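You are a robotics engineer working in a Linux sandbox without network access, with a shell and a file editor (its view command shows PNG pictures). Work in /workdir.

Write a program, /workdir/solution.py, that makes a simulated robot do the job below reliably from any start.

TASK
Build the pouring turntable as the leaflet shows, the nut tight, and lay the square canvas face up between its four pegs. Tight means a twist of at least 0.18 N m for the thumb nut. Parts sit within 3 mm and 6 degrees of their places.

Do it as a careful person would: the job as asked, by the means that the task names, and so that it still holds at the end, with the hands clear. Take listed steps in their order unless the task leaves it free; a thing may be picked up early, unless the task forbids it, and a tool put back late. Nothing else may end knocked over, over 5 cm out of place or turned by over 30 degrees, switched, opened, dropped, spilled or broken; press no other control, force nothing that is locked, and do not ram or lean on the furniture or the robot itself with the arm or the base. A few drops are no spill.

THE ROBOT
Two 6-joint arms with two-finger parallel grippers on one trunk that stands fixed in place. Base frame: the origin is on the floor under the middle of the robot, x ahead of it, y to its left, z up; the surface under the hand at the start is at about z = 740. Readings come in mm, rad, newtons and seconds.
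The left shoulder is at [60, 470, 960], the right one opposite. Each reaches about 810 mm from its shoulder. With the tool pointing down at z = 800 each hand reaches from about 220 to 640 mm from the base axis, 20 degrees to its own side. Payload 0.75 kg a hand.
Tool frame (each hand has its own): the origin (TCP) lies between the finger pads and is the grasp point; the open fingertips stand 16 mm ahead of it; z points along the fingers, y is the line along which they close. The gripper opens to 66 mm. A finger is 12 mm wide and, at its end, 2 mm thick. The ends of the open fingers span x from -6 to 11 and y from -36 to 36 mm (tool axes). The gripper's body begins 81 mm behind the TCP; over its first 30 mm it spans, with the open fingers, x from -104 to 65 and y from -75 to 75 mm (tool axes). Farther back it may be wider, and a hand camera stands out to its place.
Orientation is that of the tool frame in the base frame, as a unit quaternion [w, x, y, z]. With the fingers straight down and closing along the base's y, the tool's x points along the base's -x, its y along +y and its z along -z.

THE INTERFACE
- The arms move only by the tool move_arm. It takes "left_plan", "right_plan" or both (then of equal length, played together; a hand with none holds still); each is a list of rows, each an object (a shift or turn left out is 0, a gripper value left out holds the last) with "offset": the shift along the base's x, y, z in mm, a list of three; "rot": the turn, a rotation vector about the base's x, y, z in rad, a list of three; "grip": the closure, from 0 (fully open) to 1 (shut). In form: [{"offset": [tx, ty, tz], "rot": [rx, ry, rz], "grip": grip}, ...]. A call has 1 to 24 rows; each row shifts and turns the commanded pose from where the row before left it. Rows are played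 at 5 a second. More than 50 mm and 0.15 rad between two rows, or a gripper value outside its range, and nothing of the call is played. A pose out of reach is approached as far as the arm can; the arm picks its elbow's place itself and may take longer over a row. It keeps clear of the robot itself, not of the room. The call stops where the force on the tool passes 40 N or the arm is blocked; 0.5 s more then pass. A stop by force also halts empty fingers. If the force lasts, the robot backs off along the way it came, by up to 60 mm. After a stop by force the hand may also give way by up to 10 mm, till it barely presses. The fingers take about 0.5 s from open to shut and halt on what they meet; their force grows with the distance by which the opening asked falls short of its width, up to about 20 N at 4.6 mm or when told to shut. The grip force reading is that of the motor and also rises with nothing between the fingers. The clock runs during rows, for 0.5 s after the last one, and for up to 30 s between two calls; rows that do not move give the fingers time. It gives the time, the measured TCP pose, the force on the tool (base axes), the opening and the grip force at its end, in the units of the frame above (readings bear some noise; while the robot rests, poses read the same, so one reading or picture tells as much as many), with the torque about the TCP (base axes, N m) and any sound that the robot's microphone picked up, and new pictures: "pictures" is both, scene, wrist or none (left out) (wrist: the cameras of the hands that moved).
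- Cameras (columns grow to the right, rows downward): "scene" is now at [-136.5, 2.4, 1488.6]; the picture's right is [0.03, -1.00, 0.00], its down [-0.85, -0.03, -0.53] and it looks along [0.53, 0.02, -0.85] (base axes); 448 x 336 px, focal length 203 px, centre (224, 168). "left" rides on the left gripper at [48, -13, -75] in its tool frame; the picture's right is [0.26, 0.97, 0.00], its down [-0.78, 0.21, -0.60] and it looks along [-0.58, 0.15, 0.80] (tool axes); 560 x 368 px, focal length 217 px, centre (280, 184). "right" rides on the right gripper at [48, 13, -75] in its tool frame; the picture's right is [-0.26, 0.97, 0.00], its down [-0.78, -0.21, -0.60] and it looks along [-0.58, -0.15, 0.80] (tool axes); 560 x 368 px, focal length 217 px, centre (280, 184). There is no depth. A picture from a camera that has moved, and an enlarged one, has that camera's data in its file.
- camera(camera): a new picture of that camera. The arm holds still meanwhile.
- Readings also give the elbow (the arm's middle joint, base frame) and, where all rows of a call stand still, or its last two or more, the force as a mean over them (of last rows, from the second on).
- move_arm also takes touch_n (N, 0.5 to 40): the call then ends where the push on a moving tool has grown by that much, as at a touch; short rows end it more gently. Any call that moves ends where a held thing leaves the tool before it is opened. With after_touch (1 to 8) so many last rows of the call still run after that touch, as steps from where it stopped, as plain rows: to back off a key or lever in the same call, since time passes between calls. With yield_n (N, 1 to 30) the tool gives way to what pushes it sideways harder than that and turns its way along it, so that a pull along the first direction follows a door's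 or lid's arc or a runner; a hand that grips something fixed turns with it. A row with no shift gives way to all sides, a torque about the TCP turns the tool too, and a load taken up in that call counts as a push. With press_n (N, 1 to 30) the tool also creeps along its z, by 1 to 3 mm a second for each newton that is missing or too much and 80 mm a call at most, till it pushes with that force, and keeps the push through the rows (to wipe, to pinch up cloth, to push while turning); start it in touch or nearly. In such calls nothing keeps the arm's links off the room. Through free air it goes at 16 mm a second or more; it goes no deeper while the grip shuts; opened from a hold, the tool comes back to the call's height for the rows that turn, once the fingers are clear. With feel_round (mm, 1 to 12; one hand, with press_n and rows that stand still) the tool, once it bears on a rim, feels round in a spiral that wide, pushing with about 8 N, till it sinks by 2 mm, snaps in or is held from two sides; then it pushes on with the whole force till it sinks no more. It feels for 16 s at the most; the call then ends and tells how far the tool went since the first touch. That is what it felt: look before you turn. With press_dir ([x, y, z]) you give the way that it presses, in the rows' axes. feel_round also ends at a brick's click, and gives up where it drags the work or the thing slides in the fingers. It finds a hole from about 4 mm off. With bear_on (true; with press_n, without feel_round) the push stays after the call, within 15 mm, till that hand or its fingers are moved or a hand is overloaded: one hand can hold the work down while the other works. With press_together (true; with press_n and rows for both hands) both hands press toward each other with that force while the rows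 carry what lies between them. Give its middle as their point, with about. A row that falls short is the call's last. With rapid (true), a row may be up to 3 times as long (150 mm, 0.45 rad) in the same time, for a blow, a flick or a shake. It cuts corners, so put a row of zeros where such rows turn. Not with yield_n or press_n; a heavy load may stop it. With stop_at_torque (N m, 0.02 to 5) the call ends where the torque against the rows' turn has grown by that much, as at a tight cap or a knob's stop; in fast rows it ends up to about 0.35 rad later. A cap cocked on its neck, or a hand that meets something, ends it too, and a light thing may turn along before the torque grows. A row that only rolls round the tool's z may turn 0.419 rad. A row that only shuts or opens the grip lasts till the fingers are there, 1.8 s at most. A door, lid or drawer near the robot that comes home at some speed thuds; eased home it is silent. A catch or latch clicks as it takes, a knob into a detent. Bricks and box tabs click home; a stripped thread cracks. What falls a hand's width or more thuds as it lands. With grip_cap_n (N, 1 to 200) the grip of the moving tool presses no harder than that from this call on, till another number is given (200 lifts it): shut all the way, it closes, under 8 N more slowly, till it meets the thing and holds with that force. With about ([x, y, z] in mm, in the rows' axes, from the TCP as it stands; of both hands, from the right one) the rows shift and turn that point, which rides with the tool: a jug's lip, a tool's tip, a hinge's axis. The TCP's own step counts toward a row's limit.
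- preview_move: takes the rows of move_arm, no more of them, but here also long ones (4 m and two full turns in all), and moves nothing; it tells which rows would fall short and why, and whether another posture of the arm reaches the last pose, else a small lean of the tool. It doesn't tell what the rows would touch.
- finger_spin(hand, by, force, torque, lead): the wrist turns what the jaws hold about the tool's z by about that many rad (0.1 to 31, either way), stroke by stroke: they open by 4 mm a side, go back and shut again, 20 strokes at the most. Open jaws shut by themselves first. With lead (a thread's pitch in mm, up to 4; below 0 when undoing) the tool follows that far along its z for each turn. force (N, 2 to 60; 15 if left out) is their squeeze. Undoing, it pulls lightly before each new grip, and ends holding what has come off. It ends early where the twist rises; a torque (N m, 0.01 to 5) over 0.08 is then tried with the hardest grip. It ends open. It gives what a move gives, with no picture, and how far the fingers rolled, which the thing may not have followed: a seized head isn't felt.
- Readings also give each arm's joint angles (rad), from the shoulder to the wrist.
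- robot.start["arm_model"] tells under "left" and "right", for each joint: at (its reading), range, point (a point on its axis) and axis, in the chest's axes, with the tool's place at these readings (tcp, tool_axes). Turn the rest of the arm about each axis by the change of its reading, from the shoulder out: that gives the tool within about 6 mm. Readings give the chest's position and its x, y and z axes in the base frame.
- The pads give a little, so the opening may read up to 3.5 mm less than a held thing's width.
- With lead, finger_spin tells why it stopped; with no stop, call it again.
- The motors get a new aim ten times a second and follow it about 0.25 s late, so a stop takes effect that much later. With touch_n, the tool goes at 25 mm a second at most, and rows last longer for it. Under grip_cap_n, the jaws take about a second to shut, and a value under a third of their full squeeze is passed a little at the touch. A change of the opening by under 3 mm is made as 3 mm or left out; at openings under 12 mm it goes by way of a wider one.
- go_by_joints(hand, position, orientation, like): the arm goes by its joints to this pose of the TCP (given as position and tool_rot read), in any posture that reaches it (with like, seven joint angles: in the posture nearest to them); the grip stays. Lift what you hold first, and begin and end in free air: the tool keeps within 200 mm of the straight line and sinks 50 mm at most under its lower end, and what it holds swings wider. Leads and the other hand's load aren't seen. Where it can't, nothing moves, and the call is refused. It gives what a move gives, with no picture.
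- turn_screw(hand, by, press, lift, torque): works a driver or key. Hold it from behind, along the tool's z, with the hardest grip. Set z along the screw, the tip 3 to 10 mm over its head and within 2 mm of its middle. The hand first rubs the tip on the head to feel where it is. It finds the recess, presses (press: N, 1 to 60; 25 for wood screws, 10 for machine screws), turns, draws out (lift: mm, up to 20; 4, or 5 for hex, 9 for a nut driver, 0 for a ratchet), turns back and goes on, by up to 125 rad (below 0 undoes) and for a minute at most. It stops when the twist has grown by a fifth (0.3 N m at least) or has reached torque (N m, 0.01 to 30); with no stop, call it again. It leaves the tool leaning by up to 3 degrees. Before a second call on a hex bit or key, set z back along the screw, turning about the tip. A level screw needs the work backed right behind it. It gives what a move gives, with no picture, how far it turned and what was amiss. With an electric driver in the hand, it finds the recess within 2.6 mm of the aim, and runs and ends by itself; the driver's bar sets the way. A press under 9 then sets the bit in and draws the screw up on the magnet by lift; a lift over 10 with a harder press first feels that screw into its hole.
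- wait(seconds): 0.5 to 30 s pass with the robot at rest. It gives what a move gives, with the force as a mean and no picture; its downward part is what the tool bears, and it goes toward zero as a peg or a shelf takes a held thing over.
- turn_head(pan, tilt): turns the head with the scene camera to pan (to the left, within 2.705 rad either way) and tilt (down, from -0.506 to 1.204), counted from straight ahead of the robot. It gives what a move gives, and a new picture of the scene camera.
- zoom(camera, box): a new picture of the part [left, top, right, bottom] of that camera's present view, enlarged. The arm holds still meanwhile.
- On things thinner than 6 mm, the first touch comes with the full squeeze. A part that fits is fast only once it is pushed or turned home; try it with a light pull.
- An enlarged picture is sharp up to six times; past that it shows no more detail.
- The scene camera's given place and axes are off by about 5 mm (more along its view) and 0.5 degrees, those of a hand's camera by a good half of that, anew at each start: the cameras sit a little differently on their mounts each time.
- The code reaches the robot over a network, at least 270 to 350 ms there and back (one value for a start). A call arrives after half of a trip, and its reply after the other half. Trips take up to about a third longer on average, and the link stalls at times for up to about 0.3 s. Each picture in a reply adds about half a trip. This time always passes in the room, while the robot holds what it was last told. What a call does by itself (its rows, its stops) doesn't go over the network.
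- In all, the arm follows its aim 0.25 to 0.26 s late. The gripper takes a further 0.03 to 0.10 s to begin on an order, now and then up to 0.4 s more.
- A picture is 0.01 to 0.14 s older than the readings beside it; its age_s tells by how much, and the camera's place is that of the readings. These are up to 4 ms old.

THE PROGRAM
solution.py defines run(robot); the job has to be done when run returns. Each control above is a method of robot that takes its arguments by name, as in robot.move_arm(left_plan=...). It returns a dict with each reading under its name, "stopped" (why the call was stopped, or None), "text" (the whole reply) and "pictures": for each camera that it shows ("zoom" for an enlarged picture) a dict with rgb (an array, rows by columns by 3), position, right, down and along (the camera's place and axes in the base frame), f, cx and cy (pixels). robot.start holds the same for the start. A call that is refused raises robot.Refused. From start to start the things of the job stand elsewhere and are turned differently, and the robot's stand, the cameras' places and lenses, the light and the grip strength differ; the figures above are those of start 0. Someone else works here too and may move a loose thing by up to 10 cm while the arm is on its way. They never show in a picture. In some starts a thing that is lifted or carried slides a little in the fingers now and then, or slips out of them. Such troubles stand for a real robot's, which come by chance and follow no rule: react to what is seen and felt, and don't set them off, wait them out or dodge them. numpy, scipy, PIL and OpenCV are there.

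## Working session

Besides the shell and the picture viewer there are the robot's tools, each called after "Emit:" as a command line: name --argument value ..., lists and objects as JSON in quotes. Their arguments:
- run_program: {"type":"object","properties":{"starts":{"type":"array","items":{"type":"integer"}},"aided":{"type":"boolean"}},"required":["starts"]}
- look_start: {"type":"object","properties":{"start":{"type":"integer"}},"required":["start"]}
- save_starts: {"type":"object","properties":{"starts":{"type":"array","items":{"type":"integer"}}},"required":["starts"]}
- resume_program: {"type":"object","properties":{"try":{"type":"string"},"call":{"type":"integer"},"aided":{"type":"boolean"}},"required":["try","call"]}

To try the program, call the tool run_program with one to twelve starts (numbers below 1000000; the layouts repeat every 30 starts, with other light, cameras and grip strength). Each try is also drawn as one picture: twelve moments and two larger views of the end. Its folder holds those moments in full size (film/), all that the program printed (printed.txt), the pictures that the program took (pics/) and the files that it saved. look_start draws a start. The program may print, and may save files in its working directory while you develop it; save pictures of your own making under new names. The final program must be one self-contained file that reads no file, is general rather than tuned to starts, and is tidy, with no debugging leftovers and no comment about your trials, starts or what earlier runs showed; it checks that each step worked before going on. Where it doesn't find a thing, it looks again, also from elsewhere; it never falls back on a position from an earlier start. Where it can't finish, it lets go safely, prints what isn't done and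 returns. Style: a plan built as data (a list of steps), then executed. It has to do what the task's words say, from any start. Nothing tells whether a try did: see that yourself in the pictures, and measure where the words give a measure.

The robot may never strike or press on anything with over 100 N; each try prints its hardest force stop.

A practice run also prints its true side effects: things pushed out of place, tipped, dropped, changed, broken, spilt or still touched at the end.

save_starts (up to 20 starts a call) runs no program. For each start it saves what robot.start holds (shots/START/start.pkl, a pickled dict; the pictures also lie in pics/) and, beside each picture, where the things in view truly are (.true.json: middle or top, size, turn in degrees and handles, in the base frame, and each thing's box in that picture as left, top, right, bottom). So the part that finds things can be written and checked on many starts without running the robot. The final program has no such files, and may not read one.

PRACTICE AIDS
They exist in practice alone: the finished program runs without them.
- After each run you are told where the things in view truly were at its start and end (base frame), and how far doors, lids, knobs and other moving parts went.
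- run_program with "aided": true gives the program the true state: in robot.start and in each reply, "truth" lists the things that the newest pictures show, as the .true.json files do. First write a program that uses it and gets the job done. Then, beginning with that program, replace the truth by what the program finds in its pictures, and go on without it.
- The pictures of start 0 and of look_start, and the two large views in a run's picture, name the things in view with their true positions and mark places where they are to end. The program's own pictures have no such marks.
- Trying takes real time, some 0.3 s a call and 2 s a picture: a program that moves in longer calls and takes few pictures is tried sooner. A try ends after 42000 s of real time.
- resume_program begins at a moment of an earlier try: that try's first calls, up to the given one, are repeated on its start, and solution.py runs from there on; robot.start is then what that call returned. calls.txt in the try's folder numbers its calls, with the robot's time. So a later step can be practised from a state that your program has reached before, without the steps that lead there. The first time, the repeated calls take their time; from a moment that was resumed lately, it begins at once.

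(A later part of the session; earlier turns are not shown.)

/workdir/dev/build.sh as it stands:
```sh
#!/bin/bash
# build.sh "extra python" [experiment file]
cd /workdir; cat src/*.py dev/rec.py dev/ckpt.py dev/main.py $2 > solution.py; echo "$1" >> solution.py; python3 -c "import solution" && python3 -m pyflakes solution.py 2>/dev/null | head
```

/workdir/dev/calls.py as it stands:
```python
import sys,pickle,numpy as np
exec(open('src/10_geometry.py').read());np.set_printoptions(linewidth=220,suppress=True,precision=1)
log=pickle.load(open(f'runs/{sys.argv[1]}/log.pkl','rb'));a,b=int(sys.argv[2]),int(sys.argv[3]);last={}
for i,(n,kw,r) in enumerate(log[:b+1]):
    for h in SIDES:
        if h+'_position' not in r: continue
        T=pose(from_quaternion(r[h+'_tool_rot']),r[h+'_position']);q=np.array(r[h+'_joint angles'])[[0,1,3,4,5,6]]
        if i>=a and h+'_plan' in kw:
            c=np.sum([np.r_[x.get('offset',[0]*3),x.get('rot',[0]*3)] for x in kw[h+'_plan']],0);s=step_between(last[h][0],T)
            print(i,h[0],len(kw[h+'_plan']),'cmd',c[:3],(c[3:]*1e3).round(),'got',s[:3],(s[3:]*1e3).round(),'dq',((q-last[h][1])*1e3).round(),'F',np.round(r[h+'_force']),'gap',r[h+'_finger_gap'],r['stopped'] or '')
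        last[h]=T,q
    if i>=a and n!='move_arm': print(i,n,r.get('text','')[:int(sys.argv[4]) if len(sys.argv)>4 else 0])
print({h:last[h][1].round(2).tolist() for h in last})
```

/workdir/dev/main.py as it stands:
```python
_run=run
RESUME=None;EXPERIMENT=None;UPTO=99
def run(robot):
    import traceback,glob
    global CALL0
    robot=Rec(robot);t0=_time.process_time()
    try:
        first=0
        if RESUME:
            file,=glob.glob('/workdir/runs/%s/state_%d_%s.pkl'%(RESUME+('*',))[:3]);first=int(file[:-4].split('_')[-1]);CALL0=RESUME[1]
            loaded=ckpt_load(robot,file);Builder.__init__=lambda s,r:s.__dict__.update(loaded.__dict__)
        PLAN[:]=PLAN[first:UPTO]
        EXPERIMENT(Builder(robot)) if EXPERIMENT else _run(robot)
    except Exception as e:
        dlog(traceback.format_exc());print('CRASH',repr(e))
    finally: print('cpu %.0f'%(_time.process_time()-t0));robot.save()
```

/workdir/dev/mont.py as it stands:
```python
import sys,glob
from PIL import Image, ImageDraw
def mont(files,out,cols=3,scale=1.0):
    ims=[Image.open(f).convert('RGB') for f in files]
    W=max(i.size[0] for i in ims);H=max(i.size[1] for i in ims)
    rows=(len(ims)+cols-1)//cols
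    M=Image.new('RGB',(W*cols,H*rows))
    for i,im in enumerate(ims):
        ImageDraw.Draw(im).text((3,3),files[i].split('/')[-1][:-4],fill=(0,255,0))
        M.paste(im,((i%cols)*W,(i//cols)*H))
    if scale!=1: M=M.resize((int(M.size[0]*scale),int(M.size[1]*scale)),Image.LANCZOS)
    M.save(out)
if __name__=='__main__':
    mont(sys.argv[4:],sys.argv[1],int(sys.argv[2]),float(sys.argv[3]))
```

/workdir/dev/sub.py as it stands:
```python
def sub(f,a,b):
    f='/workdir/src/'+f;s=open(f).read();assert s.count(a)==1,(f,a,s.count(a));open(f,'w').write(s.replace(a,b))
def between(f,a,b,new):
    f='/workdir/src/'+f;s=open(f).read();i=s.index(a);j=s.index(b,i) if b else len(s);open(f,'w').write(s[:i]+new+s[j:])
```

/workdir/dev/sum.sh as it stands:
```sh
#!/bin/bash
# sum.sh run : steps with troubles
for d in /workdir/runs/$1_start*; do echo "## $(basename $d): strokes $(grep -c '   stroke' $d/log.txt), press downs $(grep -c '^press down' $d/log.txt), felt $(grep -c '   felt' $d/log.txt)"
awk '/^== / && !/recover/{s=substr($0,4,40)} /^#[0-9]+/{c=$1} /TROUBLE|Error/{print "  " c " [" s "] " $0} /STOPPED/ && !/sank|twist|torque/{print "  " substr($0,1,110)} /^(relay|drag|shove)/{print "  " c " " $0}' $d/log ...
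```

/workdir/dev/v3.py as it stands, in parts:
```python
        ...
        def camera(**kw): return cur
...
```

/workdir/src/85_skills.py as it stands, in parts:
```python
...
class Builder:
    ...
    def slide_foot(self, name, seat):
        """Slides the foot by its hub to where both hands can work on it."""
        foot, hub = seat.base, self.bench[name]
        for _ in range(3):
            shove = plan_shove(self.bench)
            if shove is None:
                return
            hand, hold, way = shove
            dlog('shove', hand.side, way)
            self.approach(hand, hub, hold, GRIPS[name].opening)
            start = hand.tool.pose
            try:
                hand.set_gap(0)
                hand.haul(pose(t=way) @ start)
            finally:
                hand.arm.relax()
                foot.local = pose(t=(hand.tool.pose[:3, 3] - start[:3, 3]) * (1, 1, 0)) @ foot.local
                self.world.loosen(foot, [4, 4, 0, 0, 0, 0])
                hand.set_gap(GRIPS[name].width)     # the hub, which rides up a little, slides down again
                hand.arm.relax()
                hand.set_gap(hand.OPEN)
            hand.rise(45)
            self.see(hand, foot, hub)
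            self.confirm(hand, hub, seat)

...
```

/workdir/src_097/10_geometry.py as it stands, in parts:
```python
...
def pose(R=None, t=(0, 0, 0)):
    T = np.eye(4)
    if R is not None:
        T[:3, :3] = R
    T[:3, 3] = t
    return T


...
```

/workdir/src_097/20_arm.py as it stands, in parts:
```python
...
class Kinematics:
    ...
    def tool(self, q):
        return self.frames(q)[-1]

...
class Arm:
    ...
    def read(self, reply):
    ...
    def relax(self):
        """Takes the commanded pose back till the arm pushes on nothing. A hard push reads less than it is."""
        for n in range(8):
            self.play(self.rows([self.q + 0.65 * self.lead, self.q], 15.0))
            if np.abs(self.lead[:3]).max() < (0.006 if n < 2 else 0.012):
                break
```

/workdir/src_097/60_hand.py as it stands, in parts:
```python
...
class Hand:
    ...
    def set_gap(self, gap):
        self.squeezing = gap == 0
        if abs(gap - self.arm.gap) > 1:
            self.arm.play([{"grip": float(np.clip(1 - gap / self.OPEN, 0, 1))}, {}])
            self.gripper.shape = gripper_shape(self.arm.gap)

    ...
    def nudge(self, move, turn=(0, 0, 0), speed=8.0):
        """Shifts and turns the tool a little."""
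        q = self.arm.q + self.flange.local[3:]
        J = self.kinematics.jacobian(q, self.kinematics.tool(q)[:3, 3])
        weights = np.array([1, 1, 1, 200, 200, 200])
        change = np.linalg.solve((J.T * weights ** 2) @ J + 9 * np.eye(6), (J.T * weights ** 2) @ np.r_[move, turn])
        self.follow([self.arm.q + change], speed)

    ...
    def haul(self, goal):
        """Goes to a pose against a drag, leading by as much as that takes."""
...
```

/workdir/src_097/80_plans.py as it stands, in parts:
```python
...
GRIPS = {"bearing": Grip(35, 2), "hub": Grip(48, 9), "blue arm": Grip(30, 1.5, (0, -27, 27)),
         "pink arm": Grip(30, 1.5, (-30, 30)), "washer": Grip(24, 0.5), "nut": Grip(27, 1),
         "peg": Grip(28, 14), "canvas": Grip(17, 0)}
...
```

```bash
cd /workdir && cat > solution.py <<'EOF'
def show(r): print({k: r[k] for k in ('left_position','left_tool_rot','left_force','left_finger_gap','stopped')})
def run(robot):
    show(robot.start)
    robot.camera(camera='left')
    robot.zoom(camera='scene', box=[170,130,290,220])
    show(robot.move_arm(left_plan=[{'grip': 0.2727272727272727}, {}]))
    robot.camera(camera='left')
    robot.zoom(camera='scene', box=[170,130,290,220])
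EOF
```

```text
(no output)
```

Emit:
resume_program --try "098_start164" --call 125

```text
start 164: the program ran to its end; ended at 213 s after 5 calls; force stops 0; side effects: spin hub is still touched; picture: runs/099_start164/film.png
truly, at the start (base frame, mm): spindle foot middle [441.0, 54.0, 771.0], turned 162.0 degrees; thrust bearing middle [279.0, 253.0, 745.0], turned 10.0 degrees; turntable hub middle [219.0, 163.0, 765.0], turned 147.0 degrees; blue cross arm middle [280.0, -178.0, 747.0], turned -90.0 degrees; steel washer middle [468.0, -180.0, 757.0], turned -96.0 degrees; canvas peg middle [334.0, -122.0, 763.0], turned -87.0 degrees; canvas peg middle [337.0, -177.0, 763.0], turned -87.0 degrees; canvas peg middle [340.0, -232.0, 763.0], turned -87.0 degrees; canvas peg middle [308.0, -385.0, 759.0], turned -66.0 degrees; square blank canvas middle [433.0, 268.0, 788.0], turned -109.0 degrees; thumb nut middle [441.0, -233.0, 753.0], turned 63.0 degrees; washer board middle [465.0, -209.0, 748.0], turned -96.0 degrees; peg block middle [339.0, -205.0, 748.0], turned -87.0 degrees; leaflet middle [667.0, 172.0, 873.0], turned -85.0 degrees
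truly, at the end (base frame, mm): spindle foot middle [314.0, 36.0, 771.0], turned 163.0 degrees; turntable hub middle [313.0, 35.0, 806.0], turned -86.0 degrees; blue cross arm middle [280.0, -178.0, 747.0], turned -90.0 degrees; pink cross arm middle [195.0, -189.0, 747.0], turned -93.0 degrees; steel washer middle [468.0, -180.0, 757.0], turned -96.0 degrees; canvas peg middle [334.0, -122.0, 763.0], turned -87.0 degrees; canvas peg middle [337.0, -177.0, 763.0], turned -87.0 degrees; canvas peg middle [340.0, -232.0, 763.0], turned -87.0 degrees; canvas peg middle [308.0, -385.0, 759.0], turned -66.0 degrees; square blank canvas middle [433.0, 268.0, 788.0], turned -109.0 degrees; thumb nut middle [441.0, -233.0, 753.0], turned 63.0 degrees; peg block middle [339.0, -205.0, 748.0], turned -87.0 degrees; canvas stand block middle [433.0, 268.0, 760.0], turned -109.0 degrees; washer board middle [465.0, -209.0, 748.0], turned -96.0 degrees; leaflet middle [667.0, 172.0, 873.0], turned -85.0 degrees
{'left_position': [318.1, 41.0, 814.3], 'left_tool_rot': [0.039, 0.643, 0.763, -0.06], 'left_force': [2.8, -0.9, 0.0], 'left_finger_gap': 46.4, 'stopped': None}
{'left_position': [317.1, 40.6, 814.2], 'left_tool_rot': [0.038, 0.641, 0.764, -0.062], 'left_force': [2.8, 0.7, 0.6], 'left_finger_gap': 48.2, 'stopped': None}
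```

```bash
cd /workdir/runs/099_start164/pics; ls | grep png | tail -5; python3 /workdir/dev/mont.py /tmp/m1.png 2 1.0 $(ls | grep png | tail -4)
```

```text
152_left.png
154_zoom.png
156_left.png
157_zoom.png
```

View /tmp/m1.png

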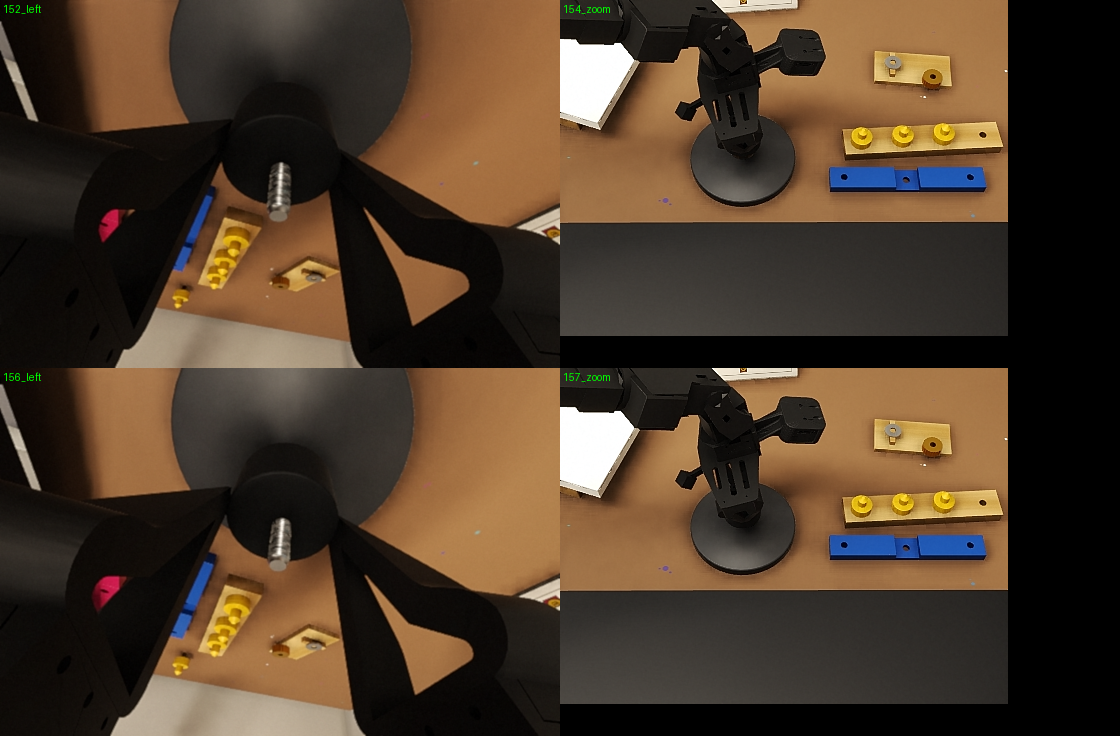

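```bash
cd /workdir && python3 - <<'EOF'
exec(open('/workdir/dev/sub.py').read())
sub('85_skills.py','''                hand.haul(pose(t=way) @ start)
            finally:
''','''                hand.haul(pose(t=way) @ start)
                hand.arm.relax()
                hand.nudge((0, 0, min(0, start[2, 3] - hand.tool.pose[2, 3])))     # the hub rides up on the way
            finally:
''')
sub('85_skills.py','''                hand.set_gap(GRIPS[name].width)     # the hub, which rides up a little, slides down again
''','''                hand.set_gap(GRIPS[name].width)
''')
EOF
ls runs/098_start164/state* runs/098_start160/state* | tr '\n' ' '; dev/build.sh "OVERLAY=False;RESUME=('098_start164',106);UPTO=4"
```

```text
runs/098_start160/state_0_0.pkl runs/098_start160/state_107_3.pkl runs/098_start160/state_133_4.pkl runs/098_start160/state_171_5.pkl runs/098_start160/state_229_6.pkl runs/098_start160/state_24_1.pkl runs/098_start160/state_261_7.pkl runs/098_start160/state_297_8.pkl runs/098_start160/state_484_9.pkl runs/098_start160/state_520_10.pkl runs/098_start160/state_555_11.pkl runs/098_start160/state_603_12.pkl runs/098_start160/state_60_2.pkl runs/098_start160/state_676_13.pkl runs/098_start164/state_0_0.pkl runs/098_start164/state_106_3.pkl runs/098_start164/state_132_4.pkl runs/098_start164/state_152_4.pkl runs/098_start164/state_193_5.pkl runs/098_start164/state_24_1.pkl runs/098_start164/state_252_6.pkl runs/098_start164/state_288_7.pkl runs/098_start164/state_324_8.pkl runs/098_start164/state_511_9.pkl runs/098_start164/state_554_10.pkl runs/098_start164/state_590_11.pkl runs/098_start164/state_62_2.pkl runs/098_start164/state_631_12.pkl runs/098_start164/state_670_13.pkl 
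```

Emit:
resume_program --try "098_start164" --call 106

```text
start 164: the program ran to its end; ended at 224 s after 32 calls; force stops 0; side effects: none; picture: runs/100_start164/film.png
truly, at the start (base frame, mm): spindle foot middle [441.0, 54.0, 771.0], turned 162.0 degrees; thrust bearing middle [279.0, 253.0, 745.0], turned 10.0 degrees; turntable hub middle [219.0, 163.0, 765.0], turned 147.0 degrees; blue cross arm middle [280.0, -178.0, 747.0], turned -90.0 degrees; steel washer middle [468.0, -180.0, 757.0], turned -96.0 degrees; canvas peg middle [334.0, -122.0, 763.0], turned -87.0 degrees; canvas peg middle [337.0, -177.0, 763.0], turned -87.0 degrees; canvas peg middle [340.0, -232.0, 763.0], turned -87.0 degrees; canvas peg middle [308.0, -385.0, 759.0], turned -66.0 degrees; square blank canvas middle [433.0, 268.0, 788.0], turned -109.0 degrees; thumb nut middle [441.0, -233.0, 753.0], turned 63.0 degrees; washer board middle [465.0, -209.0, 748.0], turned -96.0 degrees; peg block middle [339.0, -205.0, 748.0], turned -87.0 degrees; leaflet middle [667.0, 172.0, 873.0], turned -85.0 degrees
truly, at the end (base frame, mm): spindle foot middle [313.0, 35.0, 771.0], turned 164.0 degrees; turntable hub middle [313.0, 36.0, 806.0], turned -107.0 degrees; blue cross arm middle [280.0, -178.0, 747.0], turned -90.0 degrees; steel washer middle [468.0, -180.0, 757.0], turned -96.0 degrees; canvas peg middle [334.0, -122.0, 763.0], turned -87.0 degrees; canvas peg middle [337.0, -177.0, 763.0], turned -87.0 degrees; canvas peg middle [340.0, -232.0, 763.0], turned -87.0 degrees; canvas peg middle [308.0, -385.0, 759.0], turned -66.0 degrees; square blank canvas middle [433.0, 268.0, 788.0], turned -109.0 degrees; thumb nut middle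 [441.0, -233.0, 753.0], turned 63.0 degrees; peg block middle [339.0, -205.0, 748.0], turned -87.0 degrees; washer board middle [465.0, -209.0, 748.0], turned -96.0 degrees; leaflet middle [667.0, 172.0, 873.0], turned -85.0 degrees
The turntable is built and the canvas lies on it.
cpu 1
```

```bash
cd /workdir && python3 dev/calls.py 100_start164 9 30 | cut -c1-150; cat runs/100_start164/log.txt | tail -8 | cut -c1-150
```

```text
9 l 1 cmd [-1.2  1.7 -4.3] [ 9.  6. -1.] got [-0.5  0.7 -2.4] [-0.  3. -3.] dq [ 0.  2.  4.  0. -4. -1.] F [ 2. -2.  3.] gap 63.0 
10 l 1 cmd [-0.7  1.2 -4.2] [ 6.  4. -0.] got [-0.5  2.1 -4.6] [13.  2. -0.] dq [ 0.  9.  0. -5.  4.  0.] F [-1.  2.  3.] gap 63.0 
11 l 1 cmd [-0.4 -0.6 -2.2] [-3.  2. -0.] got [ 0.3 -0.4 -1.2] [-1. -1.  1.] dq [ 0.  2.  2. -2. -5.  0.] F [ 1. -1.  3.] gap 63.0 
12 l 1 cmd [-0.6 -0.3 -1.3] [-1.  3. -0.] got [-2.3 -0.8 -3.9] [-2. 13.  1.] dq [ 0.  7.  0. 10.  0.  1.] F [-4.  4.  1.] gap 63.0 
13 l 1 cmd [ 1.4  0.4 -0. ] [ 2. -7.  1.] got [-0.3  1.4 -2. ] [ 8.  1. -0.] dq [ 0.  3. -2. -5.  3. -1.] F [-8.  8.  1.] gap 63.0 
14 l 1 cmd [ 1.6 -0.8  0.1] [-4. -8.  1.] got [ 2.4 -1.6  0. ] [ -6. -13.  -1.] dq [  0.   0.   0.  -3. -14.   0.] F [-0. -1.  2.] gap 63.0 
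15 l 1 cmd [-0.4  0.6 -0.1] [ 3.  2. -0.] got [ 0.1  0.  -0.1] [0. 0. 0.] dq [0. 0. 0. 0. 0. 0.] F [-4.  3.  2.] gap 63.0 
16 l 2 cmd [0 0 0] [0. 0. 0.] got [-0.3 -0.1 -0.1] [ 4. -1. -4.] dq [ 1.  2. -2. -4.  2.  0.] F [-4.  3.  2.] gap 46.2 
17 l 21 cmd [-135.1  -22.3    7.6] [-9. -5.  5.] got [-99.   -3.2   5.2] [  1. -26.  61.] dq [ 163. -225.  417.  -38. -223.  223.] F [17. -5. -2.] gap
18 l 3 cmd [-14.8  -6.4  -1.7] [ -1.  20. -15.] got [-10.2  -4.8  -0.3] [-4.  8. -7.] dq [19. -5.  9.  9. -2.  7.] F [15. -3. -0.] gap 46.2 
19 l 3 cmd [-14.5  -6.2  -1.4] [ -1.  19. -15.] got [-17.9  -8.3  -0.1] [  1.  21. -21.] dq [31.  0.  2. 20. 10.  0.] F [12.  0.  1.] gap 46.2 
20 l 1 cmd [10.6  3.6  2. ] [-5. -7. 18.] got [-0.5 -0.4  0. ] [-2.  1. -0.] dq [2. 0. 0. 2. 0. 0.] F [10.  0. -3.] gap 46.2 
21 l 1 cmd [ 7.3  5.  -3.2] [ 5.  1. 15.] got [ 0.1 -0.1 -0.3] [-2.  1. -0.] dq [ 0.  0.  1.  2. -3.  0.] F [ 9. -4.  0.] gap 46.2 
22 l 1 cmd [5.8 1.7 0.5] [-2. -3. 10.] got [ 0.2 -0.1  0. ] [-3.  6.  5.] dq [-3.  0.  0.  9.  0. -2.] F [ 5. -1. -1.] gap 46.2 
23 l 2 cmd [ 2.7  3.4 -9.6] [9. 3. 7.] got [ 0.1  0.1 -4.1] [ 2. -1.  7.] dq [  0.   7.   2.  -2. -11.   6.] F [3. 0. 2.] gap 46.2 
24 l 1 cmd [ 3.2 -0.   2.9] [-5. -4.  4.] got [-0.1  0.  -0.2] [-0. -0. -3.] dq [ 0.  1. -2.  0.  0. -4.] F [ 1.  4. -0.] gap 46.2 
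25 l 1 cmd [ 2.9  2.  -0.2] [ 0. -1.  7.] got [ 0.1 -0.1  0.1] [-3.  3. -0.] dq [ 0.  0.  0.  3.  2. -3.] F [1. 0. 1.] gap 46.2 
26 l 2 cmd [0 0 0] [0. 0. 0.] got [-1.1 -0.7 -0.4] [-2.  4.  3.] dq [ 0.  0.  2.  7. -2.  0.] F [ 2. -1.  3.] gap 48.5 
27 l 1 cmd [ 2.2 -0.9  3.3] [-7. -4.  4.] got [0.1 1.  0. ] [ 6.  0. -0.] dq [-2.  0. -2. -1.  6.  0.] F [-2.  5.  0.] gap 48.6 
28 l 2 cmd [0 0 0] [0. 0. 0.] got [1.4 0.9 0.7] [-3.  3.  3.] dq [-4. -1.  0.  1.  1.  0.] F [ 2. -4.  0.] gap 65.9 
29 l 7 cmd [ 2.4 -3.8 56.5] [-22. -14.  -2.] got [-1.8 -3.3 44.6] [-1. -2. -8.] dq [  7. -72. -38. -10. 107.  13.] F [-1. -1. -5.] gap 65.9 
30 camera 
{'left': [1.0, 0.58, 1.46, 0.11, 1.01, -0.46], 'right': [0.08, -0.26, 2.11, -0.0, 1.29, 0.14]}
#7 pic2 left: *foot 0.74/0.3, *hub 0.59/1.2
   left [-0.6   0.71  4.36]
   haul [-33.99 -16.18  -0.  ] [16.7 -4.9 -2.4]
   haul [-23.69 -11.39  -0.  ] [15.  -2.7 -0.4]
#30 pic3 left: *foot 0.73/1.1, *hub 0.54/1.0
#31 pic4 left: *foot 0.71/0.3
#32 pic5 left: foot 0.79/1.0, *hub 0.62/1.1
   gauge hub [0.61 0.62 0.62 0.44 0.33 0.   0.   0.  ] [-0.1   0.25 -0.77] 
```

```bash
cd /workdir && dev/build.sh "OVERLAY=False"; tail -2 solution.py
```

```text
    finally: print('cpu %.0f'%(_time.process_time()-t0));robot.save()
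OVERLAY=False
```

Emit:
run_program --starts '[170,171,172,173,174,175,176,177,178,179]'

```text
start 170: the program ran to its end; ended at 1001 s after 649 calls; force stops 0; side effects: none; picture: runs/101_start170/film.png
truly, at the start (base frame, mm): spindle foot middle [426.0, 43.0, 771.0], turned 96.0 degrees; thrust bearing middle [316.0, 211.0, 745.0], turned -129.0 degrees; turntable hub middle [577.0, 56.0, 765.0], turned -91.0 degrees; blue cross arm middle [477.0, -347.0, 747.0], turned -175.0 degrees; pink cross arm middle [323.0, -181.0, 747.0], turned -97.0 degrees; steel washer middle [579.0, -129.0, 757.0], turned -76.0 degrees; canvas peg middle [407.0, -80.0, 763.0], turned -87.0 degrees; canvas peg middle [411.0, -135.0, 763.0], turned -87.0 degrees; canvas peg middle [414.0, -190.0, 763.0], turned -87.0 degrees; canvas peg middle [417.0, -245.0, 763.0], turned -87.0 degrees; square blank canvas middle [508.0, 270.0, 788.0], turned -117.0 degrees; thumb nut middle [560.0, -191.0, 751.0], turned 17.0 degrees; peg block middle [412.0, -162.0, 748.0], turned -87.0 degrees; washer board middle [586.0, -158.0, 748.0], turned -76.0 degrees
truly, at the end (base frame, mm): spindle foot middle [325.0, 33.0, 771.0], turned 95.0 degrees; thrust bearing middle [325.0, 33.0, 775.0], turned -18.0 degrees; turntable hub middle [325.0, 33.0, 806.0], turned 126.0 degrees; blue cross arm middle [325.0, 34.0, 816.0], turned 24.0 degrees; pink cross arm middle [325.0, 33.0, 816.0], turned 114.0 degrees; steel washer middle [325.0, 33.0, 824.0], turned -29.0 degrees; canvas peg middle [399.0, 66.0, 830.0], turned -136.0 degrees; canvas peg middle [358.0, -42.0, 830.0], turned -19.0 degrees; canvas peg middle [250.0, 1.0, 830.0], turned -108.0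 degrees; canvas peg middle [292.0, 108.0, 830.0], turned 10.0 degrees; square blank canvas middle [325.0, 34.0, 844.0], turned -156.0 degrees; canvas stand block middle [510.0, 266.0, 760.0], turned -117.0 degrees; peg block middle [410.0, -162.0, 748.0], turned -87.0 degrees
The nut is tight at 0.31 N m.
The turntable is built and the canvas lies on it.
cpu 49

start 171: the program ran to its end; ended at 1164 s after 726 calls; force stops 0; side effects: none; picture: runs/101_start171/film.png
truly, at the start (base frame, mm): spindle foot middle [524.0, 15.0, 771.0], turned 161.0 degrees; thrust bearing middle [340.0, 268.0, 745.0], turned 180.0 degrees; turntable hub middle [322.0, 142.0, 765.0], turned 73.0 degrees; blue cross arm middle [399.0, -148.0, 747.0], turned 92.0 degrees; pink cross arm middle [332.0, -302.0, 747.0], turned -91.0 degrees; canvas peg middle [459.0, -137.0, 763.0], turned -89.0 degrees; canvas peg middle [461.0, -192.0, 763.0], turned -89.0 degrees; canvas peg middle [462.0, -247.0, 763.0], turned -89.0 degrees; canvas peg middle [390.0, -336.0, 759.0], turned -73.0 degrees; square blank canvas middle [555.0, 255.0, 788.0], turned -101.0 degrees; thumb nut middle [594.0, -214.0, 753.0], turned -148.0 degrees; peg block middle [461.0, -219.0, 748.0], turned -89.0 degrees; washer board middle [578.0, -194.0, 748.0], turned -73.0 degrees; canvas stand block middle [555.0, 255.0, 760.0], turned -101.0 degrees
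truly, at the end (base frame, mm): spindle foot middle [319.0, 50.0, 771.0], turned 164.0 degrees; thrust bearing middle [318.0, 50.0, 775.0], turned -46.0 degrees; turntable hub middle [318.0, 50.0, 806.0], turned 168.0 degrees; blue cross arm middle [319.0, 51.0, 816.0], turned -167.0 degrees; pink cross arm middle [319.0, 51.0, 816.0], turned 104.0 degrees; steel washer middle [319.0, 50.0, 824.0], turned -98.0 degrees; canvas peg middle [339.0, -28.0, 831.0], turned -74.0 degrees; canvas peg middle [239.0, 32.0, 830.0], turned -107.0 degrees; canvas peg middle [299.0, 130.0, 830.0], turned 61.0 degrees; canvas peg middle [398.0, 69.0, 830.0], turned -133.0 degrees; square blank canvas middle [320.0, 50.0, 844.0], turned -166.0 degrees; peg block middle [459.0, -221.0, 748.0], turned -88.0 degrees; canvas stand block middle [557.0, 252.0, 760.0], turned -101.0 degrees; washer board middle [585.0, -195.0, 748.0], turned -73.0 degrees
The nut is tight at 0.27 N m.
The turntable is built and the canvas lies on it.
cpu 56

start 172: the program ran to its end; ended at 1106 s after 680 calls; force stops 0; side effects: none; picture: runs/101_start172/film.png
truly, at the start (base frame, mm): spindle foot middle [383.0, 101.0, 771.0], turned -19.0 degrees; turntable hub middle [228.0, 263.0, 765.0], turned -86.0 degrees; blue cross arm middle [276.0, -190.0, 747.0], turned -94.0 degrees; canvas peg middle [338.0, -110.0, 763.0], turned -81.0 degrees; canvas peg middle [346.0, -164.0, 763.0], turned -81.0 degrees; canvas peg middle [354.0, -218.0, 763.0], turned -81.0 degrees; canvas peg middle [310.0, -343.0, 759.0], turned 98.0 degrees; square blank canvas middle [374.0, 328.0, 788.0], turned -84.0 degrees; thumb nut middle [501.0, -200.0, 753.0], turned -93.0 degrees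; peg block middle [350.0, -191.0, 748.0], turned -81.0 degrees; washer board middle [502.0, -175.0, 748.0], turned -93.0 degrees; canvas stand block middle [374.0, 328.0, 760.0], turned -84.0 degrees; leaflet middle [666.0, -25.0, 873.0], turned -88.0 degrees
truly, at the end (base frame, mm): spindle foot middle [300.0, 35.0, 771.0], turned -30.0 degrees; turntable hub middle [300.0, 36.0, 806.0], turned -51.0 degrees; blue cross arm middle [301.0, 36.0, 816.0], turned 111.0 degrees; pink cross arm middle [301.0, 36.0, 816.0], turned 21.0 degrees; canvas peg middle [224.0, 7.0, 830.0], turned -89.0 degrees; canvas peg middle [330.0, -40.0, 830.0], turned -15.0 degrees; canvas peg middle [377.0, 65.0, 830.0], turned 93.0 degrees; canvas peg middle [272.0, 113.0, 830.0], turned 41.0 degrees; square blank canvas middle [299.0, 36.0, 844.0], turned -70.0 degrees; canvas stand block middle [374.0, 328.0, 760.0], turned -84.0 degrees; peg block middle [349.0, -192.0, 748.0], turned -79.0 degrees; washer board middle [505.0, -182.0, 748.0], turned -92.0 degrees
Trying to put the blue arm on the stud: the blue arm is not where it should be.
The nut is tight at 0.28 N m.
The turntable is built and the canvas lies on it.
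cpu 71

start 173: the program ran to its end; ended at 1163 s after 710 calls; force stops 0; side effects: none; picture: runs/101_start173/film.png
truly, at the start (base frame, mm): spindle foot middle [452.0, 27.0, 771.0], turned -171.0 degrees; turntable hub middle [591.0, 167.0, 765.0], turned -40.0 degrees; blue cross arm middle [371.0, -200.0, 747.0], turned -90.0 degrees; pink cross arm middle [294.0, -154.0, 747.0], turned -95.0 degrees; steel washer middle [589.0, -166.0, 757.0], turned -102.0 degrees; canvas peg middle [433.0, -127.0, 763.0], turned -87.0 degrees; canvas peg middle [436.0, -182.0, 763.0], turned -87.0 degrees; canvas peg middle [439.0, -237.0, 763.0], turned -87.0 degrees; canvas peg middle [473.0, -380.0, 759.0], turned -57.0 degrees; square blank canvas middle [445.0, 304.0, 788.0], turned -88.0 degrees; thumb nut middle [560.0, -210.0, 753.0], turned -42.0 degrees; peg block middle [438.0, -209.0, 748.0], turned -87.0 degrees; washer board middle [583.0, -195.0, 748.0], turned -102.0 degrees; canvas stand block middle [445.0, 304.0, 760.0], turned -88.0 degrees; leaflet middle [767.0, 104.0, 873.0], turned -86.0 degrees
truly, at the end (base frame, mm): spindle foot middle [310.0, 31.0, 771.0], turned -171.0 degrees; thrust bearing middle [310.0, 31.0, 775.0], turned -84.0 degrees; turntable hub middle [310.0, 31.0, 806.0], turned 129.0 degrees; blue cross arm middle [310.0, 32.0, 816.0], turned 21.0 degrees; pink cross arm middle [310.0, 32.0, 816.0], turned 112.0 degrees; steel washer middle [310.0, 31.0, 824.0], turned 0.0 degrees; canvas peg middle [279.0, 107.0, 830.0], turned -6.0 degrees; canvas peg middle [233.0, 3.0, 830.0], turned -51.0 degrees; canvas peg middle [341.0, -44.0, 830.0], turned -63.0 degrees; canvas peg middle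 [386.0, 60.0, 830.0], turned -81.0 degrees; square blank canvas middle [310.0, 32.0, 844.0], turned -160.0 degrees; thumb nut middle [310.0, 31.0, 830.0], turned -45.0 degrees; canvas stand block middle [445.0, 304.0, 760.0], turned -88.0 degrees; peg block middle [435.0, -211.0, 748.0], turned -86.0 degrees; washer board middle [583.0, -187.0, 748.0], turned -102.0 degrees
The nut is tight at 0.30 N m.
The turntable is built and the canvas lies on it.
cpu 61

start 174: the program ran to its end; ended at 1093 s after 696 calls; force stops 0; side effects: none; picture: runs/101_start174/film.png
truly, at the start (base frame, mm): spindle foot middle [451.0, 28.0, 771.0], turned 83.0 degrees; thrust bearing middle [503.0, 203.0, 745.0], turned -45.0 degrees; turntable hub middle [403.0, 162.0, 765.0], turned -62.0 degrees; blue cross arm middle [388.0, -266.0, 747.0], turned 95.0 degrees; pink cross arm middle [308.0, -211.0, 747.0], turned -87.0 degrees; canvas peg middle [456.0, -130.0, 763.0], turned -90.0 degrees; canvas peg middle [457.0, -185.0, 763.0], turned -90.0 degrees; canvas peg middle [457.0, -240.0, 763.0], turned -90.0 degrees; canvas peg middle [457.0, -295.0, 763.0], turned -90.0 degrees; square blank canvas middle [483.0, 330.0, 788.0], turned -98.0 degrees; peg block middle [457.0, -212.0, 748.0], turned -90.0 degrees; washer board middle [564.0, -125.0, 748.0], turned -78.0 degrees
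truly, at the end (base frame, mm): spindle foot middle [363.0, -4.0, 771.0], turned 86.0 degrees; thrust bearing middle [363.0, -4.0, 775.0], turned -176.0 degrees; turntable hub middle [363.0, -4.0, 806.0], turned -168.0 degrees; blue cross arm middle [363.0, -3.0, 816.0], turned -151.0 degrees; pink cross arm middle [363.0, -4.0, 816.0], turned 119.0 degrees; steel washer middle [363.0, -4.0, 824.0], turned -12.0 degrees; canvas peg middle [324.0, 68.0, 830.0], turned -62.0 degrees; canvas peg middle [291.0, -43.0, 830.0], turned -61.0 degrees; canvas peg middle [434.0, 35.0, 830.0], turned 163.0 degrees; canvas peg middle [402.0, -76.0, 830.0], turned -60.0 degrees; square blank canvas middle [363.0, -4.0, 844.0], turned -151.0 degrees; thumb nut middle [363.0, -4.0, 830.0], turned 140.0 degrees; canvas stand block middle [483.0, 330.0, 760.0], turned -98.0 degrees; peg block middle [453.0, -214.0, 748.0], turned -90.0 degrees
The nut is tight at 0.27 N m.
The turntable is built and the canvas lies on it.
cpu 50

start 175: the program ran to its end; ended at 1105 s after 721 calls; force stops 0; side effects: none; picture: runs/101_start175/film.png
truly, at the start (base frame, mm): spindle foot middle [424.0, 84.0, 771.0], turned -96.0 degrees; thrust bearing middle [389.0, 331.0, 745.0], turned -4.0 degrees; turntable hub middle [558.0, 108.0, 765.0], turned -137.0 degrees; blue cross arm middle [393.0, -167.0, 747.0], turned -87.0 degrees; pink cross arm middle [319.0, -223.0, 747.0], turned -79.0 degrees; steel washer middle [590.0, -100.0, 757.0], turned -125.0 degrees; canvas peg middle [467.0, -122.0, 763.0], turned -94.0 degrees; canvas peg middle [463.0, -177.0, 763.0], turned -94.0 degrees; canvas peg middle [459.0, -232.0, 763.0], turned -94.0 degrees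; canvas peg middle [338.0, -368.0, 759.0], turned 146.0 degrees; square blank canvas middle [533.0, 282.0, 788.0], turned -87.0 degrees; thumb nut middle [558.0, -144.0, 753.0], turned -125.0 degrees; peg block middle [461.0, -205.0, 748.0], turned -94.0 degrees; washer board middle [573.0, -124.0, 748.0], turned -125.0 degrees; canvas stand block middle [533.0, 282.0, 760.0], turned -87.0 degrees
truly, at the end (base frame, mm): spindle foot middle [316.0, 10.0, 771.0], turned -100.0 degrees; thrust bearing middle [316.0, 10.0, 775.0], turned -90.0 degrees; turntable hub middle [316.0, 11.0, 806.0], turned 53.0 degrees; blue cross arm middle [316.0, 11.0, 816.0], turned -164.0 degrees; pink cross arm middle [316.0, 11.0, 816.0], turned 106.0 degrees; steel washer middle [316.0, 10.0, 824.0], turned -124.0 degrees; canvas peg middle [394.0, 34.0, 830.0], turned -78.0 degrees; canvas peg middle [338.0, -68.0, 830.0], turned -80.0 degrees; canvas peg middle [293.0, 89.0, 830.0], turned 15.0 degrees; canvas peg middle [238.0, -12.0, 830.0], turned 149.0 degrees; square blank canvas middle [316.0, 12.0, 844.0], turned -164.0 degrees; thumb nut middle [316.0, 11.0, 831.0], turned -146.0 degrees; canvas stand block middle [533.0, 282.0, 760.0], turned -87.0 degrees; peg block middle [458.0, -206.0, 748.0], turned -94.0 degrees
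The nut is tight at 0.29 N m.
The turntable is built and the canvas lies on it.
cpu 55

start 176: the program ran to its end; ended at 1052 s after 666 calls; force stops 0; side effects: none; picture: runs/101_start176/film.png
truly, at the start (base frame, mm): spindle foot middle [516.0, 11.0, 771.0], turned 18.0 degrees; thrust bearing middle [535.0, 170.0, 745.0], turned -112.0 degrees; turntable hub middle [333.0, 260.0, 765.0], turned -100.0 degrees; blue cross arm middle [378.0, -183.0, 747.0], turned -84.0 degrees; pink cross arm middle [307.0, -239.0, 747.0], turned -84.0 degrees; steel washer middle [545.0, -128.0, 757.0], turned -88.0 degrees; canvas peg middle [467.0, -155.0, 763.0], turned -92.0 degrees; canvas peg middle [465.0, -210.0, 763.0], turned -92.0 degrees; canvas peg middle [463.0, -265.0, 763.0], turned -92.0 degrees; canvas peg middle [451.0, -380.0, 754.0], turned 3.0 degrees; square blank canvas middle [492.0, 298.0, 788.0], turned -92.0 degrees; thumb nut middle [548.0, -183.0, 753.0], turned -88.0 degrees; peg block middle [464.0, -237.0, 748.0], turned -92.0 degrees; washer board middle [547.0, -158.0, 748.0], turned -88.0 degrees; canvas stand block middle [492.0, 298.0, 760.0], turned -92.0 degrees
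truly, at the end (base frame, mm): spindle foot middle [348.0, 20.0, 771.0], turned 16.0 degrees; thrust bearing middle [348.0, 20.0, 775.0], turned 137.0 degrees; turntable hub middle [348.0, 20.0, 806.0], turned 80.0 degrees; blue cross arm middle [348.0, 20.0, 816.0], turned 23.0 degrees; pink cross arm middle [348.0, 20.0, 816.0], turned 112.0 degrees; canvas peg middle [318.0, 96.0, 830.0], turned -13.0 degrees; canvas peg middle [424.0, 52.0, 830.0], turned -8.0 degrees; canvas peg middle [273.0, -11.0, 830.0], turned -83.0 degrees; canvas peg middle [379.0, -55.0, 830.0], turned 89.0 degrees; square blank canvas middle [348.0, 21.0, 844.0], turned -157.0 degrees; canvas stand block middle [492.0, 298.0, 760.0], turned -92.0 degrees; peg block middle [462.0, -239.0, 748.0], turned -93.0 degrees; washer board middle [547.0, -158.0, 748.0], turned -88.0 degrees
The nut is tight at 0.30 N m.
The turntable is built and the canvas lies on it.
cpu 52

start 177: the program ran to its end; ended at 1116 s after 700 calls; force stops 0; side effects: none; picture: runs/101_start177/film.png
truly, at the start (base frame, mm): spindle foot middle [394.0, 56.0, 771.0], turned 126.0 degrees; thrust bearing middle [247.0, 391.0, 745.0], turned -116.0 degrees; turntable hub middle [239.0, 255.0, 765.0], turned -73.0 degrees; blue cross arm middle [280.0, -181.0, 747.0], turned -95.0 degrees; pink cross arm middle [206.0, -219.0, 747.0], turned -95.0 degrees; steel washer middle [461.0, -124.0, 757.0], turned -114.0 degrees; canvas peg middle [349.0, -102.0, 763.0], turned -87.0 degrees; canvas peg middle [352.0, -157.0, 763.0], turned -87.0 degrees; canvas peg middle [355.0, -212.0, 763.0], turned -87.0 degrees; canvas peg middle [330.0, -403.0, 759.0], turned -37.0 degrees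; square blank canvas middle [389.0, 304.0, 788.0], turned -97.0 degrees; thumb nut middle [439.0, -174.0, 753.0], turned -114.0 degrees; peg block middle [354.0, -184.0, 748.0], turned -87.0 degrees; washer board middle [449.0, -151.0, 748.0], turned -114.0 degrees
truly, at the end (base frame, mm): spindle foot middle [299.0, 46.0, 771.0], turned 124.0 degrees; thrust bearing middle [299.0, 46.0, 775.0], turned -66.0 degrees; turntable hub middle [299.0, 46.0, 806.0], turned -162.0 degrees; blue cross arm middle [299.0, 46.0, 816.0], turned 27.0 degrees; pink cross arm middle [299.0, 46.0, 816.0], turned 116.0 degrees; canvas peg middle [263.0, 120.0, 830.0], turned -122.0 degrees; canvas peg middle [226.0, 9.0, 830.0], turned -104.0 degrees; canvas peg middle [335.0, -27.0, 830.0], turned -16.0 degrees; canvas peg middle [372.0, 83.0, 830.0], turned -84.0 degrees; square blank canvas middle [299.0, 46.0, 844.0], turned -153.0 degrees; canvas stand block middle [389.0, 304.0, 760.0], turned -97.0 degrees; peg block middle [352.0, -185.0, 748.0], turned -87.0 degrees; washer board middle [448.0, -153.0, 748.0], turned -113.0 degrees
The nut is tight at 0.25 N m.
The turntable is built and the canvas lies on it.
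cpu 64

start 178: the program ran to its end; ended at 1103 s after 689 calls; force stops 0; side effects: none; picture: runs/101_start178/film.png
truly, at the start (base frame, mm): spindle foot middle [422.0, 89.0, 771.0], turned 52.0 degrees; turntable hub middle [338.0, 471.0, 765.0], turned -100.0 degrees; blue cross arm middle [277.0, -250.0, 747.0], turned 93.0 degrees; pink cross arm middle [219.0, -255.0, 747.0], turned -92.0 degrees; steel washer middle [456.0, -180.0, 757.0], turned -93.0 degrees; canvas peg middle [359.0, -117.0, 763.0], turned -92.0 degrees; canvas peg middle [357.0, -172.0, 763.0], turned -92.0 degrees; canvas peg middle [355.0, -227.0, 763.0], turned -92.0 degrees; canvas peg middle [357.0, -360.0, 759.0], turned 17.0 degrees; square blank canvas middle [385.0, 290.0, 788.0], turned -90.0 degrees; thumb nut middle [468.0, -249.0, 753.0], turned -141.0 degrees; peg block middle [356.0, -199.0, 748.0], turned -92.0 degrees; washer board middle [454.0, -210.0, 748.0], turned -93.0 degrees; leaflet middle [662.0, 4.0, 873.0], turned -83.0 degrees; canvas stand block middle [385.0, 290.0, 760.0], turned -90.0 degrees
truly, at the end (base frame, mm): spindle foot middle [316.0, 35.0, 771.0], turned 49.0 degrees; turntable hub middle [316.0, 35.0, 806.0], turned 20.0 degrees; blue cross arm middle [316.0, 35.0, 816.0], turned -158.0 degrees; pink cross arm middle [316.0, 35.0, 816.0], turned 112.0 degrees; canvas peg middle [347.0, -41.0, 830.0], turned -39.0 degrees; canvas peg middle [240.0, 5.0, 830.0], turned -70.0 degrees; canvas peg middle [286.0, 111.0, 830.0], turned 34.0 degrees; canvas peg middle [391.0, 65.0, 830.0], turned 130.0 degrees; square blank canvas middle [316.0, 34.0, 844.0], turned -68.0 degrees; canvas stand block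 middle [385.0, 294.0, 760.0], turned -93.0 degrees; peg block middle [355.0, -203.0, 748.0], turned -90.0 degrees; washer board middle [454.0, -210.0, 748.0], turned -93.0 degrees
The nut is tight at 0.51 N m.
The turntable is built and the canvas lies on it.
cpu 63

start 179: the program ran to its end; ended at 1030 s after 682 calls; force stops 0; side effects: none; picture: runs/101_start179/film.png
truly, at the start (base frame, mm): spindle foot middle [424.0, 99.0, 771.0], turned -58.0 degrees; thrust bearing middle [271.0, 420.0, 745.0], turned -48.0 degrees; turntable hub middle [261.0, 108.0, 765.0], turned -89.0 degrees; blue cross arm middle [278.0, -178.0, 747.0], turned -89.0 degrees; pink cross arm middle [223.0, -178.0, 747.0], turned -95.0 degrees; steel washer middle [472.0, -140.0, 757.0], turned -114.0 degrees; canvas peg middle [356.0, -115.0, 763.0], turned -98.0 degrees; canvas peg middle [348.0, -169.0, 763.0], turned -98.0 degrees; canvas peg middle [341.0, -224.0, 763.0], turned -98.0 degrees; canvas peg middle [469.0, -267.0, 759.0], turned 145.0 degrees; square blank canvas middle [277.0, 306.0, 788.0], turned -96.0 degrees; thumb nut middle [438.0, -184.0, 753.0], turned 100.0 degrees; peg block middle [344.0, -196.0, 748.0], turned -98.0 degrees; washer board middle [460.0, -168.0, 748.0], turned -114.0 degrees; leaflet middle [679.0, -56.0, 873.0], turned -103.0 degrees
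truly, at the end (base frame, mm): spindle foot middle [309.0, 37.0, 771.0], turned -59.0 degrees; thrust bearing middle [309.0, 37.0, 775.0], turned 65.0 degrees; turntable hub middle [309.0, 37.0, 806.0], turned 168.0 degrees; blue cross arm middle [309.0, 38.0, 816.0], turned 30.0 degrees; pink cross arm middle [309.0, 38.0, 816.0], turned 119.0 degrees; steel washer middle [309.0, 37.0, 824.0], turned -103.0 degrees; canvas peg middle [269.0, 109.0, 830.0], turned -149.0 degrees; canvas peg middle [349.0, -34.0, 830.0], turned -23.0 degrees; canvas peg middle [239.0, -3.0, 830.0], turned -59.0 degrees; canvas peg middle [380.0, 78.0, 830.0], turned 115.0 degrees; square blank canvas middle [310.0, 38.0, 844.0], turned -59.0 degrees; canvas stand block middle [277.0, 306.0, 760.0], turned -96.0 degrees; peg block middle [341.0, -203.0, 748.0], turned -97.0 degrees; washer board middle [458.0, -163.0, 748.0], turned -115.0 degrees
The nut is tight at 0.27 N m.
The turntable is built and the canvas lies on it.
cpu 62
```

```bash
cd /workdir && bash dev/sum.sh 101 | grep -v "shove\|drag" | cut -c1-170; for s in 170 171 172 173 174 175 176 177 178 179; do echo "-- $s"; grep -E "^   (nut|stroke)|gauge nut" runs/101_start$s/log.txt | tail -3 | sed -e 's/ g2[0-9.]* z[0-9.]*//g' -e 's/tool \[[^]]*\]//' | cut -c1-230; done
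```

```text
## 101_start170: strokes 7, press downs 0, felt 1
## 101_start171: strokes 7, press downs 0, felt 1
## 101_start172: strokes 7, press downs 0, felt 1
  #143 [put the blue arm on the stud blue arm] !! TROUBLE the blue arm is not where it should be
## 101_start173: strokes 7, press downs 0, felt 3
## 101_start174: strokes 7, press downs 0, felt 0
  #258 relay right [ 297. -150.] True
## 101_start175: strokes 7, press downs 0, felt 1
  #255 relay right [ 299. -150.] True
## 101_start176: strokes 7, press downs 0, felt 3
## 101_start177: strokes 7, press downs 0, felt 3
## 101_start178: strokes 7, press downs 0, felt 0
## 101_start179: strokes 7, press downs 0, felt 1
-- 170
   nut [ 0.12 -0.15 -0.48]   friction 0.07
   stroke 24.1  | 0.07 | 0.15 | 0.20 | 0.14 | 0.28 | 0.25 | 0.25 | 0.31 | 0.33
   gauge nut [0.58 0.58 0.58] [-0.41 -0.56 -0.13] 
-- 171
   nut [-0.09 -0.22 -0.14]   friction 0.06
   stroke 24.5  | 0.00 | -0.02 | -0.00 | -0.00 | 0.10 | 0.08 | 0.19 | 0.25 | 0.20 | 0.21 | 0.27 | 0.28
   gauge nut [0.59 0.59 0.59] [-0.6  -0.12  0.73] 
-- 172
   nut [ 0.01 -0.16 -0.62]   friction 0.12
   stroke 24.2  | 0.03 | 0.20 | 0.11 | 0.28 | 0.69
   gauge nut [0.57 0.58 0.57] [-0.22 -0.33 -0.47] 
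-- 173
   nut [ 0.03 -0.13 -0.13]   friction 0.08
   stroke 24.6  | 0.02 | 0.02 | 0.01 | 0.09 | 0.11 | 0.17 | 0.18 | 0.10 | 0.21 | 0.19 | 0.30 | 0.30
   gauge nut [0.57 0.57 0.57] [-0.57 -0.25  1.07] 
-- 174
   nut [ 0.05 -0.08  0.35]   friction 0.08
   stroke 24.4  | 0.06 | 0.05 | 0.08 | 0.11 | 0.10 | 0.17 | 0.18 | 0.14 | 0.27 | 0.24 | 0.23 | 0.27 | 0.28
   gauge nut [0.61 0.6  0.6 ] [ 0.35 -0.27  0.81] 
-- 175
   nut [-0.06 -0.04  0.27]   friction 0.10
   stroke 24.5  | 0.09 | 0.28 | 0.24 | 0.29 | 0.23 | 0.31 | 0.29
   gauge nut [0.63 0.62 0.62] [ 0.08 -0.31 -0.46] 
-- 176
   nut [ 0.13 -0.17 -0.2 ]   friction 0.08
   stroke 24.3  | 0.01 | 0.19 | 0.17 | 0.17 | 0.13 | 0.23 | 0.30 | 0.30
   gauge nut [0.57 0.57 0.57] [-0.22 -0.56 -0.58] 
-- 177
   nut [ 0.   -0.2  -0.08]   friction 0.17
   stroke 24.4  | 0.03 | 0.07 | 0.12 | 0.16 | 0.16 | 0.17 | 0.22 | 0.23 | 0.24 | 0.23 | 0.25 | 0.28
   gauge nut [0.54 0.54 0.54] [-0.06 -0.17 -0.2 ] 
-- 178
   nut [ 0.05 -0.02  0.35]   friction 0.09
   stroke 24.4  | 0.51 | 0.56
   gauge nut [0.63 0.63 0.63] [ 0.15 -0.1   0.42] 
-- 179
   nut [ 0.05 -0.13  0.06]   friction 0.09
   stroke 24.4  | 0.07 | 0.15 | 0.17 | 0.15 | 0.28 | 0.27
   gauge nut [0.61 0.61 0.61] [-0.12 -0.55 -0.95] 
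```

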